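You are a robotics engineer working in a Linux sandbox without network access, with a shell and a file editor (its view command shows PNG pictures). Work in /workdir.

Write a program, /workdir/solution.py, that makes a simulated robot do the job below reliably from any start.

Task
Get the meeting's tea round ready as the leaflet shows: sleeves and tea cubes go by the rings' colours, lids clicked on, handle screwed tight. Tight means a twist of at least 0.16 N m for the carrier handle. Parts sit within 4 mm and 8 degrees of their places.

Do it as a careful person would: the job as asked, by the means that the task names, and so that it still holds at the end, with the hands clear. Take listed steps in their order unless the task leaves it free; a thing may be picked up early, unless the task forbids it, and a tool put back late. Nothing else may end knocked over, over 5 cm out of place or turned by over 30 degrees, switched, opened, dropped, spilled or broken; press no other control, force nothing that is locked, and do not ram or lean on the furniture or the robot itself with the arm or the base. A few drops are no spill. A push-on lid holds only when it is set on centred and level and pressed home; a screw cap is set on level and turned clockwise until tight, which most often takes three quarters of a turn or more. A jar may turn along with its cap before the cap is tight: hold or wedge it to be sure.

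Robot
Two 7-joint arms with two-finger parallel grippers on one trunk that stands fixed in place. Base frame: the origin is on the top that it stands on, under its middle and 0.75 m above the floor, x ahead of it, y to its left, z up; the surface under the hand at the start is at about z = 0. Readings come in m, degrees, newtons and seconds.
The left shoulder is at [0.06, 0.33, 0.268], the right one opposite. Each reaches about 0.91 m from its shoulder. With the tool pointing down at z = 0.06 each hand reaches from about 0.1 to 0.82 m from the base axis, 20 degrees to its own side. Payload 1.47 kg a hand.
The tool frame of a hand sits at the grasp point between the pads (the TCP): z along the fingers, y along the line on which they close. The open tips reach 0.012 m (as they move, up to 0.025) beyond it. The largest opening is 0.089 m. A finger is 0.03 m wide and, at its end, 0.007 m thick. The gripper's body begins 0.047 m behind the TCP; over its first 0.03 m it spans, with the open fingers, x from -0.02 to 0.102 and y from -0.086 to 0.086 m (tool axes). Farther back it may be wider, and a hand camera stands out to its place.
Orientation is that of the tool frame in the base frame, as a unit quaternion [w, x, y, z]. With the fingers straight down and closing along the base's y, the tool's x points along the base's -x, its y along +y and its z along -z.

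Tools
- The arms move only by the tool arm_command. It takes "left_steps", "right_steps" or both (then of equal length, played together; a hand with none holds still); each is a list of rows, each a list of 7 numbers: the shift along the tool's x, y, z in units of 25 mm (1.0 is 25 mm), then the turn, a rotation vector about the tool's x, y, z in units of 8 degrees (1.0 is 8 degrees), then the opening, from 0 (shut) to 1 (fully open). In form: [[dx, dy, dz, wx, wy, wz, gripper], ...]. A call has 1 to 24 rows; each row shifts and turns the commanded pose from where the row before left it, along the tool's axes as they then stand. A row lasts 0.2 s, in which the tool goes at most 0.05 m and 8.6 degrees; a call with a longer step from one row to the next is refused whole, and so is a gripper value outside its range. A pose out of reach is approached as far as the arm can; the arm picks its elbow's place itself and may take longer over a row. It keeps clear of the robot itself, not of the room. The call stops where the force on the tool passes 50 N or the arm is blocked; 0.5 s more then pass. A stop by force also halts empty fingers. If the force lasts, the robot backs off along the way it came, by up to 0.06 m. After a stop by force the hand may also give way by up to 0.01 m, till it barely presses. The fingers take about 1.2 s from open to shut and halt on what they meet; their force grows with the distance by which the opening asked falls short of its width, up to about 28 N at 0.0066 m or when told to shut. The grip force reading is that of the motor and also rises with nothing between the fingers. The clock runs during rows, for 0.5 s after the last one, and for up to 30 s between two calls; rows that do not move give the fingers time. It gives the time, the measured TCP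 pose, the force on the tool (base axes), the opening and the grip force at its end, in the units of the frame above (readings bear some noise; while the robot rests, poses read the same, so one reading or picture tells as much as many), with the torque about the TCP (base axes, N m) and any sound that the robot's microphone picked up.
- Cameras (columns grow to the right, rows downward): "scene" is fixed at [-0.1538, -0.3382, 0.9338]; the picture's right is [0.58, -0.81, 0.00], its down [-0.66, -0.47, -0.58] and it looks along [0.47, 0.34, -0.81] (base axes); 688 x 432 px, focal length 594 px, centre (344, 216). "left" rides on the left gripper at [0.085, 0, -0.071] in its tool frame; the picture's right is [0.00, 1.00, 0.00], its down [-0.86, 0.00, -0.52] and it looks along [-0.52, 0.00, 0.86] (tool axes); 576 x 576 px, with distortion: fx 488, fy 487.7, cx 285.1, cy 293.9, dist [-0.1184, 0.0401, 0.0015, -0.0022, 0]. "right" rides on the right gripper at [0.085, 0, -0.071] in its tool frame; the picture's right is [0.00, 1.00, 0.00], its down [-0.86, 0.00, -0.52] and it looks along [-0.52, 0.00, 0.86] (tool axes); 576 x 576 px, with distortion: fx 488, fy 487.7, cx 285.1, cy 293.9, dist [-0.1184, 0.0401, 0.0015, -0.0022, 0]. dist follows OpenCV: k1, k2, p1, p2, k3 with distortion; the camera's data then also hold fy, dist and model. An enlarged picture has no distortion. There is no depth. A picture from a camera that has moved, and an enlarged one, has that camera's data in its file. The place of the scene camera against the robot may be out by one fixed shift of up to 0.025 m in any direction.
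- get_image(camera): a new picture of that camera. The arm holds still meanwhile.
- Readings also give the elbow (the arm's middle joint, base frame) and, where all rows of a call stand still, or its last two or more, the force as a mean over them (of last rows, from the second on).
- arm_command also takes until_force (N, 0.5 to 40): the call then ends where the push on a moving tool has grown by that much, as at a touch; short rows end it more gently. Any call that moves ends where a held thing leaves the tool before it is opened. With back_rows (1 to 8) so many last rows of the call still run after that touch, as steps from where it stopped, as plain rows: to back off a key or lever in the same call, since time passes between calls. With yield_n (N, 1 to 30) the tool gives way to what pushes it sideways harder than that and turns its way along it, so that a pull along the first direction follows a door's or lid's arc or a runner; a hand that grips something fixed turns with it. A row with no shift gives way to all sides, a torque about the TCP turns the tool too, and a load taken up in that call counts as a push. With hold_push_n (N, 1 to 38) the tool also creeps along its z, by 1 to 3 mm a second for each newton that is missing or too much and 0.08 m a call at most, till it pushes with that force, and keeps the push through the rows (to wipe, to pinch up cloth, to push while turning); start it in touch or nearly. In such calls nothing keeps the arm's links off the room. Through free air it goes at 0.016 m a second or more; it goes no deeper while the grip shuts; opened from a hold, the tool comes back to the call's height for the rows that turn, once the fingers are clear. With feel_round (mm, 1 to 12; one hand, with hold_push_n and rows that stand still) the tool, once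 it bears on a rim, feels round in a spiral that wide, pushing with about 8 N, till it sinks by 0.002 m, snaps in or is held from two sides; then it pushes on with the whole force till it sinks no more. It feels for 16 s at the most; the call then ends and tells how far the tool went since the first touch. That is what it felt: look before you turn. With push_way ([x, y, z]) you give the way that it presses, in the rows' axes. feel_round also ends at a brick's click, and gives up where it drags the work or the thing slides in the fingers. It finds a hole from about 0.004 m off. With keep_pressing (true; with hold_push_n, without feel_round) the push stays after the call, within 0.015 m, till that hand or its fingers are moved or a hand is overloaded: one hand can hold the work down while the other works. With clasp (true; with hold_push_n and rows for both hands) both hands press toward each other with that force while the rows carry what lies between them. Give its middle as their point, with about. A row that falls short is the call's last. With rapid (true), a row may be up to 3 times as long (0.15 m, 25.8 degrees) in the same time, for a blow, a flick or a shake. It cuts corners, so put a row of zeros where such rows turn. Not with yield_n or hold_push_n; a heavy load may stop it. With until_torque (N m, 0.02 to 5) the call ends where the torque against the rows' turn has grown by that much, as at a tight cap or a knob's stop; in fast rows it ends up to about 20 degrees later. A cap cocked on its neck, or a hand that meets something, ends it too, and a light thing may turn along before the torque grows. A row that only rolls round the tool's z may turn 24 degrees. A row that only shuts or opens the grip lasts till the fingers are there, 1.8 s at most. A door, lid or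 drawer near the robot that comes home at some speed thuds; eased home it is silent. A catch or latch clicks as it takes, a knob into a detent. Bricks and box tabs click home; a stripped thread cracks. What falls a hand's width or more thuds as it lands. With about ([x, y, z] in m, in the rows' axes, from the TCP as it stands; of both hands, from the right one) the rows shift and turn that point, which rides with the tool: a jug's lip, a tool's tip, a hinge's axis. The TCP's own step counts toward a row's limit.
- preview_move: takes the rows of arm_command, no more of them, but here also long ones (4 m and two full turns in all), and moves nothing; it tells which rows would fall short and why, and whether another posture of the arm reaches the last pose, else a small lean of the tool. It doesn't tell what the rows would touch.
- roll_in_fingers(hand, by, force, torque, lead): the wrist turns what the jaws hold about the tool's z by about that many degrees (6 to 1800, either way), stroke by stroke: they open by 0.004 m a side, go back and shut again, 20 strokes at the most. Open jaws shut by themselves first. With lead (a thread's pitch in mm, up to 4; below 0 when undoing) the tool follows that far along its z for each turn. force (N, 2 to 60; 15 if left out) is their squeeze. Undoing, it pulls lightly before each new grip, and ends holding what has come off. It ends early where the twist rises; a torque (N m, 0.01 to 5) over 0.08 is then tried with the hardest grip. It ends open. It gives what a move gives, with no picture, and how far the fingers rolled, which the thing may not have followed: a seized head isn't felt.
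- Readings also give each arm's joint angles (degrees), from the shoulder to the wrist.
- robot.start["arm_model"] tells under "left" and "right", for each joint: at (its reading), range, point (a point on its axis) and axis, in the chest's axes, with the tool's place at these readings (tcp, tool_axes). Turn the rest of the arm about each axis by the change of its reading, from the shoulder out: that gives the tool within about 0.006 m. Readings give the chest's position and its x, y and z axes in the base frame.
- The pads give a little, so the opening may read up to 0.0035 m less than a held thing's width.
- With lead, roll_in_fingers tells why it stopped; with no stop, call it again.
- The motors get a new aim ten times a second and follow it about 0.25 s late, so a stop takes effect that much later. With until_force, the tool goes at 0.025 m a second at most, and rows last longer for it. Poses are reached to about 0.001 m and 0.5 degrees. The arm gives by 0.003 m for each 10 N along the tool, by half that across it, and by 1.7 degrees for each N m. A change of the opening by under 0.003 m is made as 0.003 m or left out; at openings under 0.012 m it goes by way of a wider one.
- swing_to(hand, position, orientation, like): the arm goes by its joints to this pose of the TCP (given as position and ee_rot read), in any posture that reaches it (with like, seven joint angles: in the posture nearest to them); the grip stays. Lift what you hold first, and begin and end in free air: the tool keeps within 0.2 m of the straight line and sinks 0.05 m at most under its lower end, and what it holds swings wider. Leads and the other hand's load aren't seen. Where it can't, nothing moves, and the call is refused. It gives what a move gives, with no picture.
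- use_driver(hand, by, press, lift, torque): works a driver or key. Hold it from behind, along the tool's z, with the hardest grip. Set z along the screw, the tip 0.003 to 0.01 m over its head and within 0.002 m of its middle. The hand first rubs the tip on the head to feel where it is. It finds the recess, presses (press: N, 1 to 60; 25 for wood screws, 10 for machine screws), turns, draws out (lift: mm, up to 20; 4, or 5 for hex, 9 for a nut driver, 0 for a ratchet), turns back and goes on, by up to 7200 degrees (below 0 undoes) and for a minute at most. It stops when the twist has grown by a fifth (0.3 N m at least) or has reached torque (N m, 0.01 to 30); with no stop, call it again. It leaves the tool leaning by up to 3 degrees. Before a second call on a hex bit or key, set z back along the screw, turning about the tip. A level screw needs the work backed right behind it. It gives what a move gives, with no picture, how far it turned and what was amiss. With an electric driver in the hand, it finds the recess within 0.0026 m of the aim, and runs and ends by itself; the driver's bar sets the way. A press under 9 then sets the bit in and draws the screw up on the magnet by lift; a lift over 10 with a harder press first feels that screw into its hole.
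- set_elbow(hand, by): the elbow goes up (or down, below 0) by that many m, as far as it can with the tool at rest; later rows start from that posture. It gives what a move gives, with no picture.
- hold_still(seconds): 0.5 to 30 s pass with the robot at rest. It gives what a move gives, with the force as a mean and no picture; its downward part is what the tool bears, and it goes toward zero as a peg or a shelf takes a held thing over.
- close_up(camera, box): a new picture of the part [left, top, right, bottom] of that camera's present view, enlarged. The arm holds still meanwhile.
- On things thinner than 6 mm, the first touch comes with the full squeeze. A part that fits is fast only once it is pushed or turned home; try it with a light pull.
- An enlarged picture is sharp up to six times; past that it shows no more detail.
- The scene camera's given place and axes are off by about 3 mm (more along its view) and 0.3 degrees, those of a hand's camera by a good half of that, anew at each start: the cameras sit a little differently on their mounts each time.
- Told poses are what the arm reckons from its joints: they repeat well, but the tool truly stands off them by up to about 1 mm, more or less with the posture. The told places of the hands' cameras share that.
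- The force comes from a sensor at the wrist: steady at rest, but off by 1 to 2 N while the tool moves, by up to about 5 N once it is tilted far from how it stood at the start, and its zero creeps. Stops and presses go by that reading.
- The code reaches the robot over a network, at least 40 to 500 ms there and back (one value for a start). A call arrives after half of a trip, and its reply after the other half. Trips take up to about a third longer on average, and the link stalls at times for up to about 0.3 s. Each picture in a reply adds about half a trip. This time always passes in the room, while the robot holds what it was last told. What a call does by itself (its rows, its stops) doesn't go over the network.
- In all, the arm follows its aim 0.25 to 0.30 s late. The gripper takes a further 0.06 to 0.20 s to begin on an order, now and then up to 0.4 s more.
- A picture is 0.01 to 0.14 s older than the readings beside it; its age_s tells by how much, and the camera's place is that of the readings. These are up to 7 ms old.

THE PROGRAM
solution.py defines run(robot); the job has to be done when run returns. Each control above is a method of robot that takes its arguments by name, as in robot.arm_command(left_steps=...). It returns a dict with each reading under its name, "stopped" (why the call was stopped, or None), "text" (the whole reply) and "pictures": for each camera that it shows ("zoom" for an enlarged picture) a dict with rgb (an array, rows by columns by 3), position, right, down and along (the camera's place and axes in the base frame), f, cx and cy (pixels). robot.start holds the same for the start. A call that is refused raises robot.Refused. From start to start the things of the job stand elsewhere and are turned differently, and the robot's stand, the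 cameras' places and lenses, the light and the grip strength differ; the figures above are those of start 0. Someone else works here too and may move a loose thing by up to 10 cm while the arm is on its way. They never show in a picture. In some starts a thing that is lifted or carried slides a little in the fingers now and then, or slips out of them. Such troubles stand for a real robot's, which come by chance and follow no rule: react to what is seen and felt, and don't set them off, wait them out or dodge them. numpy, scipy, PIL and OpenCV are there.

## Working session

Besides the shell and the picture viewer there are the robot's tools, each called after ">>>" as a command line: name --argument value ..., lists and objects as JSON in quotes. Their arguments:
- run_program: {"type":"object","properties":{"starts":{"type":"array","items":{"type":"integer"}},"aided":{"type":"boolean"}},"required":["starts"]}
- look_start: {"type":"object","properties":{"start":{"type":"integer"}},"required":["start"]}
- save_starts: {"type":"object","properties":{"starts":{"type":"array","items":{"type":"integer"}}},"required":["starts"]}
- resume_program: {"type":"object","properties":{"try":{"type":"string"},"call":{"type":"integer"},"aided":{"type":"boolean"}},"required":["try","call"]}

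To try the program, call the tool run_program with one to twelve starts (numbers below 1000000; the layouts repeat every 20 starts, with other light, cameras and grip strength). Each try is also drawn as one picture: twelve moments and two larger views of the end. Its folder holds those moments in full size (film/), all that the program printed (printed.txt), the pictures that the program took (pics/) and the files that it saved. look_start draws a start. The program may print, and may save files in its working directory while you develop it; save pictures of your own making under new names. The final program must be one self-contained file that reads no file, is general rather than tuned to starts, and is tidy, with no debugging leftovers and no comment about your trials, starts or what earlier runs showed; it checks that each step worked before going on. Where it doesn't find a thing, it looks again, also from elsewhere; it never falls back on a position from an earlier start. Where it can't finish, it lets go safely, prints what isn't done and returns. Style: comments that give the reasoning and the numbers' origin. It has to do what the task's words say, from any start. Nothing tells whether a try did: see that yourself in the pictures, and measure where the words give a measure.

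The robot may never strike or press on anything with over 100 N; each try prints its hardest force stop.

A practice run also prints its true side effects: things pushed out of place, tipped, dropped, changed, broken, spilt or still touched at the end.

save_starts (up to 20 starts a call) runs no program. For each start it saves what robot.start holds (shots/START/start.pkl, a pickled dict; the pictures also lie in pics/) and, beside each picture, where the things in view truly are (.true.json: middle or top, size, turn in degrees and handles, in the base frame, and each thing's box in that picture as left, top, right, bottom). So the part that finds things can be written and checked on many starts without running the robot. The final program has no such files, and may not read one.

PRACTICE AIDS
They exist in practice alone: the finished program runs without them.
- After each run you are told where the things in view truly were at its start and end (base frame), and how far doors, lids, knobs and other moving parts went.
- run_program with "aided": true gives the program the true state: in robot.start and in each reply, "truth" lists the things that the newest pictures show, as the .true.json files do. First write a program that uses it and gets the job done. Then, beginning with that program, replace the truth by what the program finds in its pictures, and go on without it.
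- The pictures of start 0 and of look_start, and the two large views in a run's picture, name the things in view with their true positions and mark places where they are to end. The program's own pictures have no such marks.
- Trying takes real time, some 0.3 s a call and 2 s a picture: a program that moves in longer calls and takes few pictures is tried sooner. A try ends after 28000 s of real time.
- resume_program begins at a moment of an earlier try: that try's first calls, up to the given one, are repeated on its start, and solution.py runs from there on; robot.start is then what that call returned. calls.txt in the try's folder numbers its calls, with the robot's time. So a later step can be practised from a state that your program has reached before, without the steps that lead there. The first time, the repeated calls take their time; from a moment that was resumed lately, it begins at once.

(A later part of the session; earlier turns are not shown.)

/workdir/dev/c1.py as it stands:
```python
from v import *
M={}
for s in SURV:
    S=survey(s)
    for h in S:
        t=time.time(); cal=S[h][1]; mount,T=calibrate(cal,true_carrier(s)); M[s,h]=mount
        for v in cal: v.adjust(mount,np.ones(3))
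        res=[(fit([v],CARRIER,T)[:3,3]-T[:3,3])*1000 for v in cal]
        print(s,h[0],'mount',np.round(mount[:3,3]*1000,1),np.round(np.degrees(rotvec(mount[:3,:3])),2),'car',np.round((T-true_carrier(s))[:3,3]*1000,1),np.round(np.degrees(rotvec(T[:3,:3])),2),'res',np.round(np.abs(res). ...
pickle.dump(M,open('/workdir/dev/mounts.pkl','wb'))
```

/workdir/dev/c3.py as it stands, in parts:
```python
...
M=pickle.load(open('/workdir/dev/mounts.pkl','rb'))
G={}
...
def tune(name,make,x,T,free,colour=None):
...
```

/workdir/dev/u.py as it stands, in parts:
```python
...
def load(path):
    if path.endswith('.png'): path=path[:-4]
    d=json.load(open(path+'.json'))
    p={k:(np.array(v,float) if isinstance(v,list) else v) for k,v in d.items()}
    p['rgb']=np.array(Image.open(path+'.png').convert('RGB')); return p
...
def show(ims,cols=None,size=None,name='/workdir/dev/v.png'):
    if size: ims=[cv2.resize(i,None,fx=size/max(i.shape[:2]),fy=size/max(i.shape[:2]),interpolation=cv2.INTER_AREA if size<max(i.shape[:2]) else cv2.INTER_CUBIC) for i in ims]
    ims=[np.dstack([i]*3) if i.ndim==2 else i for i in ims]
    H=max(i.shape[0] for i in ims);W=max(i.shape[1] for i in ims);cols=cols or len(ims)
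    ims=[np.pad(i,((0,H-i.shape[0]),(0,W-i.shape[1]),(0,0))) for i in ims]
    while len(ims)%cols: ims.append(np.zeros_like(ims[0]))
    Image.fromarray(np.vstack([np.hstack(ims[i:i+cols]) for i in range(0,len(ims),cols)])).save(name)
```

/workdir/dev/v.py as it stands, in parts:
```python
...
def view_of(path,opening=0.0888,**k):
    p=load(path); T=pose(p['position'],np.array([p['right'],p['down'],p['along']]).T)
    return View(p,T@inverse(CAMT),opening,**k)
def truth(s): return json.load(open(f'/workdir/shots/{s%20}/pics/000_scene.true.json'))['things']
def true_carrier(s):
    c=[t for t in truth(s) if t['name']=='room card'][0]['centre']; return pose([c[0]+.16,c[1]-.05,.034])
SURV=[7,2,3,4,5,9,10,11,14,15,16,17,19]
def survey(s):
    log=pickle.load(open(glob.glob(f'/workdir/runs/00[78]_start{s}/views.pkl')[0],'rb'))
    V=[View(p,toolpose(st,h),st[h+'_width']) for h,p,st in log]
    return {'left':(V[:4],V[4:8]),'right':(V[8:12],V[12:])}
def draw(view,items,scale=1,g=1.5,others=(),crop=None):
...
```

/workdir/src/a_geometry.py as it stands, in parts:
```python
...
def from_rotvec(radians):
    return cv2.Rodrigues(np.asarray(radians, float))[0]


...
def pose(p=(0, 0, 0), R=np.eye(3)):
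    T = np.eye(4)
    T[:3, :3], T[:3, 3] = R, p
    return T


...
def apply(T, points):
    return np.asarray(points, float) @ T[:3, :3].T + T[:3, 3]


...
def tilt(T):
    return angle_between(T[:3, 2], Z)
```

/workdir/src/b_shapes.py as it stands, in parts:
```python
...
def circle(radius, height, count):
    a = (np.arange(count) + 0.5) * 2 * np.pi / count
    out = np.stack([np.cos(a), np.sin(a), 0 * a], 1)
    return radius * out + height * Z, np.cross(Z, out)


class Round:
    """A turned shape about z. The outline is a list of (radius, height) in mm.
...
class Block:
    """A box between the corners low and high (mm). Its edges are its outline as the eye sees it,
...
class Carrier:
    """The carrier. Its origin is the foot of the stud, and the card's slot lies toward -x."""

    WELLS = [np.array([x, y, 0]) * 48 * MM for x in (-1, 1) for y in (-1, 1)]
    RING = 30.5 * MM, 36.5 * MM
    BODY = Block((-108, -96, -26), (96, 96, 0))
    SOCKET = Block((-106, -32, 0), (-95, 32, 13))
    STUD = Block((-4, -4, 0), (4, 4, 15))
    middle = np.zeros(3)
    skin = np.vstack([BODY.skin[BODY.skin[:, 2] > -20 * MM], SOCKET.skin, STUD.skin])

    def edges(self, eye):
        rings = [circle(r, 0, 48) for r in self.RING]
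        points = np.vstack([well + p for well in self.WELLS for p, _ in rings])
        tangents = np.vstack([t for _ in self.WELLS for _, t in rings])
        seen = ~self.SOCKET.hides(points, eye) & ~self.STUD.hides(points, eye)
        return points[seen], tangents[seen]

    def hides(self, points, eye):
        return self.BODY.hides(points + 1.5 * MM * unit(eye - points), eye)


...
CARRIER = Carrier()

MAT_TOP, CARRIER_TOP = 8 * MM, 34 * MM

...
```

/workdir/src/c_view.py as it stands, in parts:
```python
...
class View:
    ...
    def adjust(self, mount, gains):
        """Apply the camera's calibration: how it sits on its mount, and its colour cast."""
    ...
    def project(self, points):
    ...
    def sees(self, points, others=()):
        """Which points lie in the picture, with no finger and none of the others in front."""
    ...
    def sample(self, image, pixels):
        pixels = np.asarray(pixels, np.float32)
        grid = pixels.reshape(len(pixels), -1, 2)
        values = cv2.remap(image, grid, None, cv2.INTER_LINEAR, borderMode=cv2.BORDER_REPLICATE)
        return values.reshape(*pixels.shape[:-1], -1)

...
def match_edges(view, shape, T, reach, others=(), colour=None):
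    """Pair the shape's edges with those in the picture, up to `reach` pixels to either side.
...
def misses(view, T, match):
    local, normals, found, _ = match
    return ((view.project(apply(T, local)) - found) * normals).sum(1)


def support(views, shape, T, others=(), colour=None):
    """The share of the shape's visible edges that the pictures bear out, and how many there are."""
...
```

View /workdir/dev/v.png

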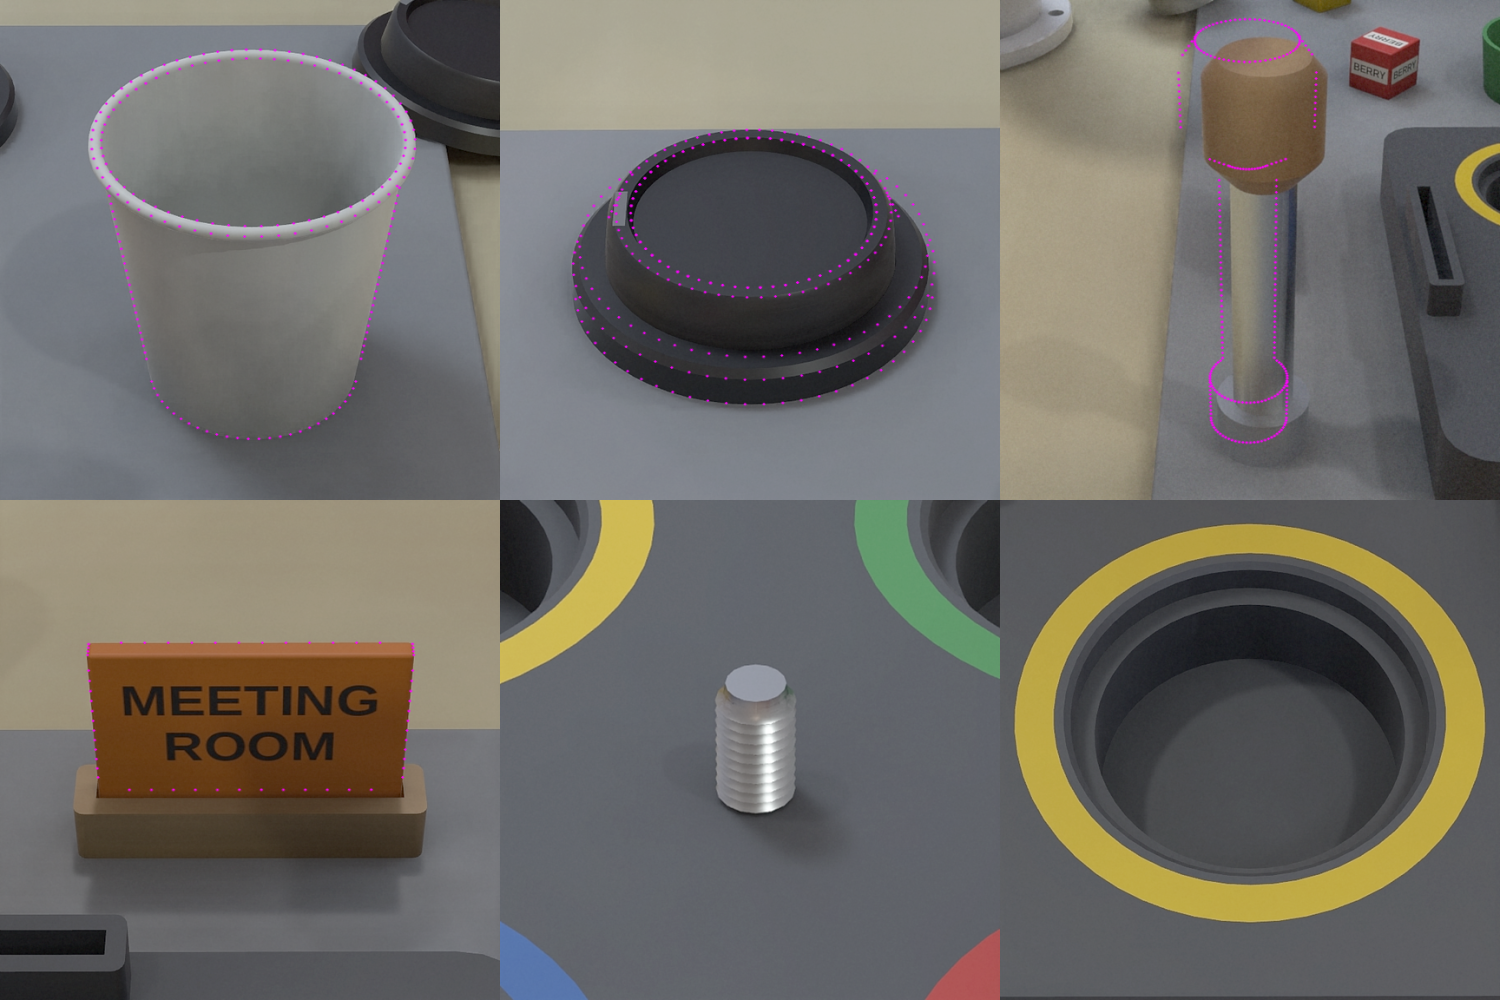

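```bash
cd /workdir; cat > dev/c4.py <<'E'
from v import *
out=[]
for s in SURV:
    S=survey(s)
    for h in S:
        vs=S[h][1]+S[h][0][2:]; C=true_carrier(s)
        ms=[match_edges(v,CARRIER,fit([v],CARRIER,C,6*MM),2.0) for v in vs]
        def res(x):
            mount=pose(x[:3]*MM,from_rotvec(np.radians(x[3:6]))); T=pose(C[:3,3]+x[6:9]*MM,from_rotvec(np.radians(x[9:12])))
            o=[]
            for v,m in zip(vs,ms):
                v.T=v.told@mount; L=m[0]; w=np.sign(L)*[.048,.048,0]; r=np.linalg.norm(L-w,axis=1)[:,None]
                L2=w*(1+x[12]/48)+(L-w)/r*(r+np.where(r>.033,x[13],x[14])*MM)
                o.append(m[3]*misses(v,T,(L2,*m[1:]))/2)
            return np.hstack(o+[x[:12]/np.array([2,2,2,.3,.3,.3,20,20,20,.2,.2,10])])
        out.append(least_squares(res,np.zeros(15),loss='soft_l1').x)
out=np.array(out); print(np.round(out.mean(0),2),np.round(out.std(0),2),sep='\n')
E
python3 dev/c4.py
```

```text
[ 0.41  0.18 -0.28  0.02 -0.03  0.01 -0.2   0.02  1.7   0.02  0.02 -0.02 -0.    0.13 -0.46]
[1.06 1.04 2.4  0.09 0.15 0.12 0.55 0.44 1.12 0.06 0.09 0.1  0.16 0.13 0.15]
```

```bash
cd /workdir; sed -i 's/8 \* MM, 34 \* MM/8 * MM, 36 * MM/; s/RING = 30.5 \* MM, 36.5 \* MM/RING = 30.2 * MM, 36.55 * MM/; s/(-108, -96, -26)/(-108, -96, -28)/' src/b_shapes.py; sed -i 's/-.05,.034\]/-.05,.036]/' dev/v.py; python3 dev/c1.py >/dev/null
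cat > dev/c5.py <<'E'
from c3 import *
o={}
o['sleeve']=tune('sleeve',lambda a,b,c,d,h,z:Round([(a,z),(b,h),(c,h),(d,z),(a,z)],[0,1,2,3],[0]),[26.2,29.8,27.8,24.2,28,0],pose([.452,.21,.008]),range(6))
o['cup']=tune('cup',lambda a,b,r,h,t,z:Round([(0,z),(a,z),(b,57),(31,58),(29.7,60),(28.3,58),(21.5,3),(0,3)],[1],[1],(r,h,t)),[22,28.5,29.6,58.7,1.3,0],pose([.452,.305,.008]),range(6))
o['lid']=tune('lid',lambda a,h1,b,h2,c,d,h3,e,f,h4,z:Round([(0,z),(a,z),(a,h1),(b,h2),(c,h2),(d,h3),(e,h3),(f,h4),(0,h4)],[1,2,3,5,6,7],[4]),[32.5,5.5,31.2,7,26.6,24.6,17,21.6,21.2,14.3,0],pose([.357,.4,.008]),range(11))
mk=lambda a,h1,b,h2,c,h3,h4,d,h5:Round([(0,0),(a,0),(a,h1),(b,h1),(b,h2),(c,h3),(c,h4),(d,h5),(0,h5)],[1,2,4,7],[1,3,4,5,6])
x=[13.5,14,9,88,16,95,115,11,120]
T=fit(G['handle'],mk(*x),pose([.226,0,.008]),3*MM,give=(.02,.02,.00001,.01,.01,.01)); print(T[:3,3])
o['handle']=tune('handle',mk,x,T,range(9))
o['card']=tune('card',lambda a,b,h:Block((-a,-b,11),(a,b,h)),[2,28,45],pose([.222,.1,.008]),range(3),'orange')
o['stud']=tune('stud',lambda a,h1,b,h2:Round([(0,0),(a,0),(a,h1),(b,h2),(0,h2)],[1,3],[1]),[4,14,3,15],pose([.382,.05,.036]),range(4))
class Rect:
    def __init__(s,x0,x1,y,h): s.a=(x0,x1,y,h)
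    def edges(s,eye):
        x0,x1,y,h=s.a; P=[];T=[]
        for t in np.linspace(-.8,.8,10):
            for x in (x0,x1): P.append((x,t*y,h));T.append(Y)
            for yy in (-y,y): P.append(((x0+x1)/2+t*(x1-x0)/2,yy,h));T.append(X)
        return np.array(P)*MM,np.array(T)
C=fit(G['well'],CARRIER,true_carrier(7),2*MM,give=(.02,.02,.02,.01,.01,.01)); print('carrier by zoom',C[:3,3])
o['slot']=tune('slot',Rect,[-102.9,-98,28.4,13],pose([.382,.05,.036]),range(4))
o['well']=tune('well',lambda a,b,h1,c,h2,d,h3,e:Round([(40,0),(a,0),(b,h1),(b,h2),(c,h2),(d,h3),(e,-22),(0,-22)],[1,2,4,5,6],[]),[29,28,-1,26.5,-5.5,24.4,-6.5,24.4],pose([.334,.098,.036]),range(8))
ims=[draw(G[n][i],[o[n]])[::-1,::-1] for n,i in (('lid',1),('handle',1),('slot',1),('well',1))]
show(ims,4,480)
E
python3 dev/c5.py 2>&1 | grep -v Warn
```

```text
sleeve [26.6 30.  27.9 24.5 27.6 -0.3  0.1  0.2] 0.76
cup [22.1 29.2 29.7 58.1  1.3 -0.5  0.4  0.1] 0.59
lid [32.5  5.1 31.2  6.5 26.9 24.5 16.6 21.9 21.2 13.9 -0.7  0.4 -0.1] 0.55
[0.2248 0.     0.008 ]
handle [ 14.   14.9   9.2  88.   16.2  95.6 115.8  10.7 119.8   0.    0.4] 0.40
card [ 1.8 27.9 44.8  0.   0. ] 0.60
stud [ 2.5 16.4  3.4 11.8  0.8  0. ] 0.48
carrier by zoom [0.3823 0.0503 0.0357]
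slot [-102.1  -97.5   27.8   11.5    0.     0.7] 0.74
well [28.7 29.  -0.5 28.1 -5.4 24.5 -6.5 24.3  0.4  0.4] 0.57
```

View /workdir/dev/v.png

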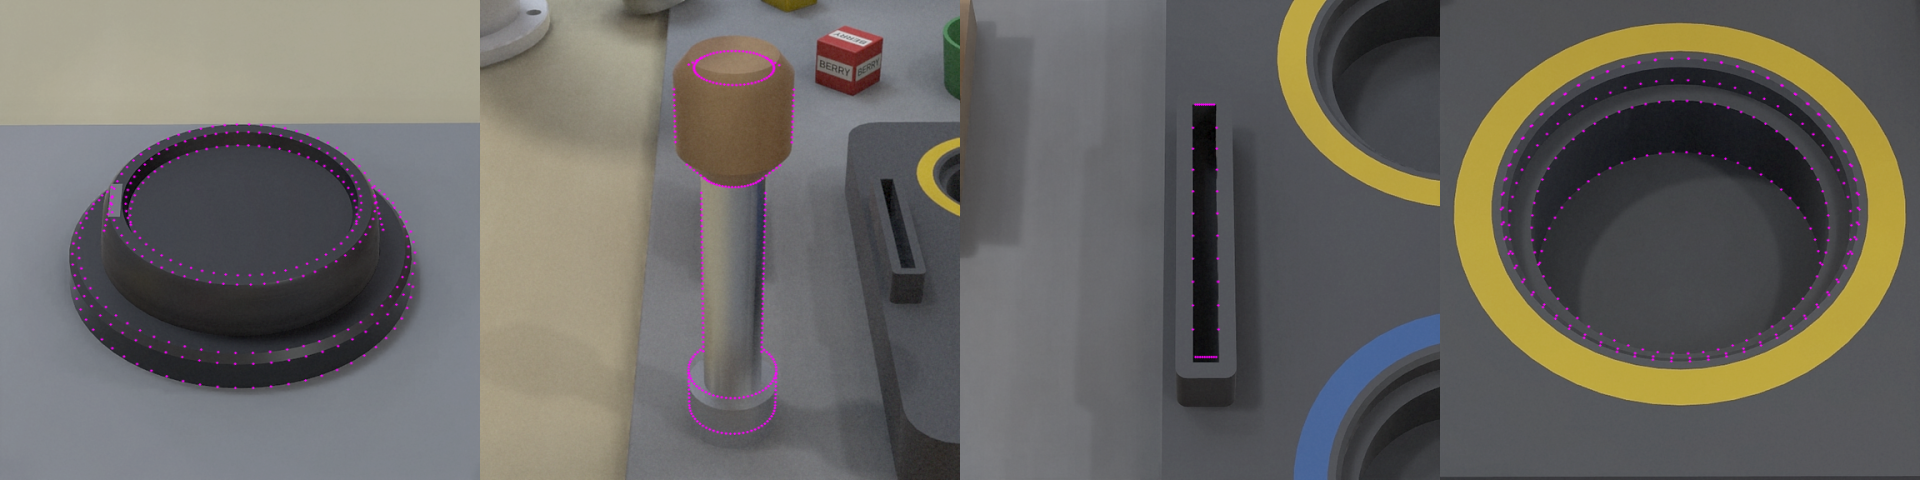

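```bash
cd /workdir
cat > dev/c6.py <<'E'
from c3 import *
mk=lambda a,h1,b,h2,c,h3,h4,d,h5:Round([(0,0),(a,0),(a,h1),(b,h1),(b,h2),(c,h3),(c,h4),(d,h5),(0,h5)],[1,2,4,7],[1,3,4,5,6])
o=tune('handle',mk,[14,12,9,89,16,95,118,12,124],pose([.2248,0,.008]),range(9))
Zs=sorted(glob.glob('/workdir/runs/005_start9/pics/*zoom.png'))
V=[view_of(z,mount=M[9,'right']) for z in Zs[9:11]]
h=fit(V,o[0],pickle.load(open('/workdir/dev/t.pkl','rb'))[3],4*MM); print(h[:3,3],tilt(h),support(V,o[0],h))
show([draw(G['handle'][i],[o])[::-1,::-1] for i in (1,2)]+[draw(v,[(o[0],h)])[::-1,::-1] for v in V],4,480)
E
python3 dev/c6.py 2>&1 | grep -v Warn
```

```text
handle [ 14.2  10.8   9.2  88.4  16.1  96.6 118.8  12.1 124.    0.   -0.4] 0.47
[ 0.2695 -0.0655  0.0217] 88.65831992150531 (np.float32(0.66157854), 535)
```

View /workdir/dev/v.png

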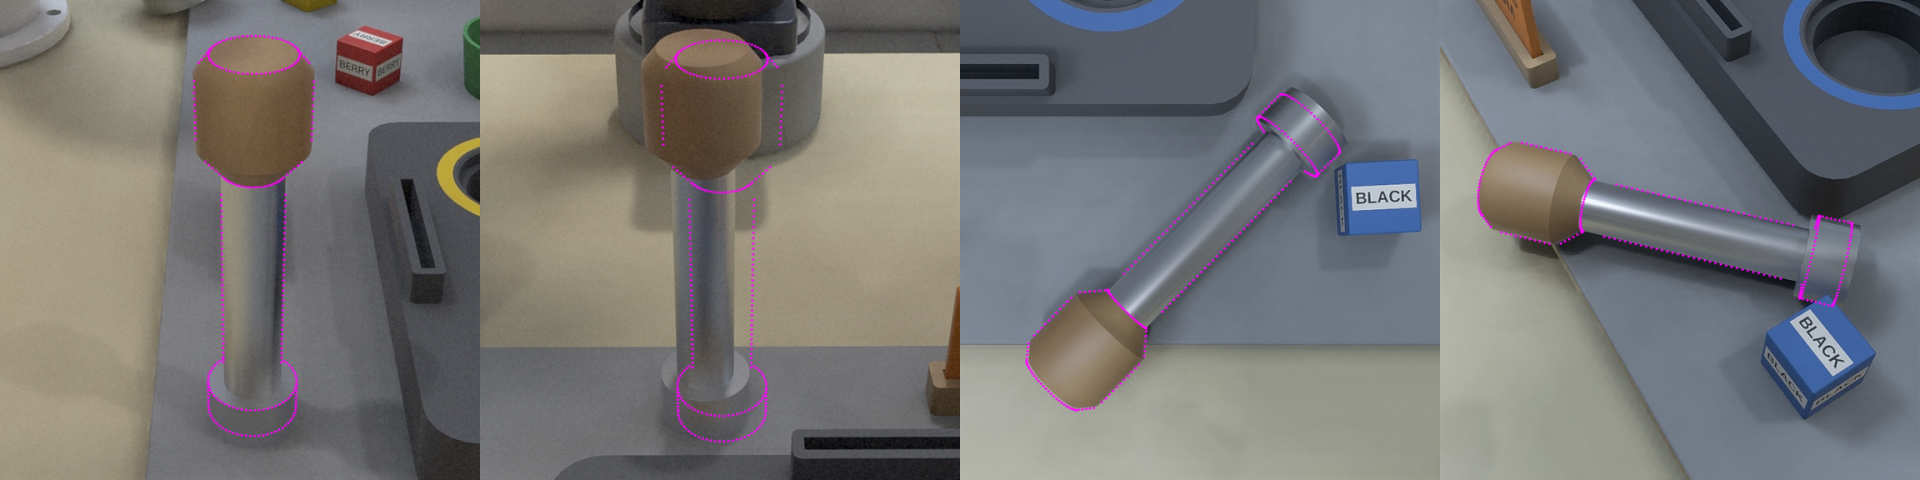

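```bash
cd /workdir; sed -i 's/\[14,12,9,89,16,95,118,12,124\],pose(\[.2248,0,.008\])/[14,14,9,92,16,99,122,12,127],pose([.2225,-.005,.008])/' dev/c6.py; python3 dev/c6.py 2>&1 | grep -v Warn
cat > dev/c7.py <<'E'
from v import *
M=pickle.load(open('/workdir/dev/mounts.pkl','rb'))
for s in SURV[::2]:
    S=survey(s)
    for h in S:
        C=true_carrier(s); cal=S[h][1]
        for v in cal: v.adjust(M[s,h],np.ones(3))
        P=apply(C,np.array([[.02,0,0],[0,.025,0],[0,-.025,0],[.06,0,0],[-.06,0,0],[0,.06,0],[0,-.06,0]]))
        g=np.median(np.vstack([v.sample(v.rgb,v.project(P))[v.sees(P)] for v in cal]),0); gains=g.mean()/g
        for v in S[h][0]+cal: v.adjust(M[s,h],gains)
        def col(P):
            P=np.atleast_2d(P); a=np.vstack([v.sample(v.rgb,v.project(P))[v.sees(P)] for v in S[h][0]])
            if not len(a): return '-'
            c=np.median(a,0); hsv=cv2.cvtColor(np.float32([[c/255]]),cv2.COLOR_RGB2HSV)[0,0]; return '%3.0f/%.2f/%3.0f'%(hsv[0],hsv[1],hsv[2]*255)
        o={'mat':col(apply(C,[[-.13,-.13,-.028],[-.13,.13,-.028],[-.13,0,-.028]])),'tab':col([[.13,.1,0],[.13,-.1,0]])}
        for k,w in zip('byrg',CARRIER.WELLS): o['R'+k]=col(apply(C,w+circle(.0335,0,12)[0]))
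        for t in truth(s):
            c=np.array(t['centre'])
            if 'sleeve' in t['name'] and (c[1]>C[1,3])==(h=='left'): o['S'+t['name'][0]]=col(c+circle(.029,.014,12)[0])
            if 'card' in t['name']: o['card']=col(c+[0,0,.023])
        print(s,h[0],np.round(gains,2),' '.join(f'{k}:{v}' for k,v in o.items()))
E
python3 dev/c7.py
```

```text
handle [ 13.9  16.3   9.   92.2  16.  100.3 122.1  12.1 127.1   2.1  -0.7] 0.66
[ 0.2718 -0.0681  0.0222] 88.94947811452265 (np.float32(0.87136215), 535)
7 l [1.05 1.02 0.94] mat: 66/0.03/ 77 tab: 46/0.30/113 Rb:219/0.61/ 92 Ry: 44/0.80/129 Rr:  3/0.67/105 Rg:121/0.46/ 76 Sg:121/0.38/ 77 Sb:220/0.52/ 79 card: 21/0.68/139
7 r [1.05 1.02 0.93] mat: 51/0.07/ 67 tab: 68/0.17/ 92 Rb:218/0.62/ 93 Ry: 45/0.81/140 Rr:  3/0.71/109 Rg:122/0.49/ 83 Sr:  3/0.60/ 86 Sy: 45/0.68/116 card: 22/0.74/125
3 l [1.1  1.01 0.91] mat: 27/0.05/100 tab: 39/0.34/147 Rb:219/0.58/113 Ry: 43/0.78/169 Rr:  3/0.67/140 Rg:119/0.44/ 98 Sg:119/0.35/ 87 Sb:221/0.48/ 94 card: 21/0.70/169
3 r [1.14 1.01 0.88] mat: 29/0.07/ 76 tab: 39/0.34/106 Rb:220/0.61/ 99 Ry: 43/0.80/143 Rr:  2/0.71/117 Rg:122/0.48/ 83 Sr:  3/0.61/ 94 Sy: 43/0.67/126 card: 20/0.73/122
5 l [1.   1.02 0.98] mat:102/0.01/ 80 tab: 45/0.29/113 Rb:219/0.60/ 96 Ry: 44/0.78/141 Rr:  4/0.67/113 Rg:120/0.45/ 83 Sg:119/0.37/ 69 Sb:218/0.49/ 74 card: 22/0.70/148
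5 r [1.11 1.01 0.9 ] mat: 42/0.04/ 72 tab: 39/0.34/101 Rb:219/0.61/ 96 Ry: 44/0.80/142 Rr:  2/0.70/115 Rg:123/0.48/ 84 Sr:  3/0.59/ 94 Sy: 44/0.67/124 card: 20/0.74/121
10 l [1.08 1.01 0.92] mat: 14/0.06/ 68 tab: 40/0.36/104 Rb:220/0.60/ 88 Ry: 44/0.79/138 Rr:  3/0.67/108 Rg:122/0.45/ 83 Sg:122/0.38/ 69 Sb:219/0.53/ 77 card: 21/0.73/130
10 r [1.09 1.01 0.92] mat: 21/0.08/ 72 tab: 40/0.35/110 Rb:218/0.61/ 95 Ry: 44/0.81/143 Rr:  2/0.70/114 Rg:122/0.49/ 80 Sr:  4/0.59/ 91 Sy: 44/0.67/119 card: 21/0.71/104
14 l [1.05 0.99 0.96] mat: 17/0.01/ 91 tab: 40/0.36/144 Rb:220/0.59/110 Ry: 44/0.79/163 Rr:  3/0.68/129 Rg:119/0.45/ 94 Sg:119/0.35/ 80 Sb:220/0.50/ 87 card: 21/0.71/164
14 r [1.07 0.99 0.95] mat:231/0.16/ 82 tab: 40/0.32/121 Rb:221/0.58/103 Ry: 44/0.78/152 Rr:  2/0.69/120 Rg:123/0.48/ 89 Sr:  3/0.57/101 Sy: 42/0.67/134 card: 21/0.73/122
16 l [1.09 0.99 0.93] mat: 40/0.02/ 95 tab: 44/0.30/140 Rb:218/0.59/111 Ry: 44/0.78/163 Rr:  4/0.66/135 Rg:119/0.43/ 95 Sg:119/0.37/ 80 Sb:221/0.50/ 87 card: 21/0.72/155
16 r [1.05 1.01 0.95] mat: 43/0.03/ 98 tab: 41/0.33/129 Rb:220/0.59/120 Ry: 45/0.77/174 Rr:  2/0.68/141 Rg:123/0.46/104 Sr:  4/0.58/116 Sy: 44/0.65/142 card: 21/0.70/142
19 l [1.11 1.01 0.9 ] mat: 21/0.03/ 92 tab: 42/0.31/139 Rb:219/0.58/112 Ry: 44/0.77/165 Rr:  3/0.66/137 Rg:120/0.43/100 Sg:120/0.32/ 78 Sb:220/0.46/ 89 card: 21/0.70/162
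19 r [1.13 1.01 0.89] mat: 26/0.05/ 69 tab: 41/0.32/121 Rb:218/0.64/120 Ry: 44/0.78/174 Rr:  2/0.71/153 Rg:122/0.47/116 Sr:  4/0.61/118 Sy: 43/0.67/152 card: 21/0.74/156
```

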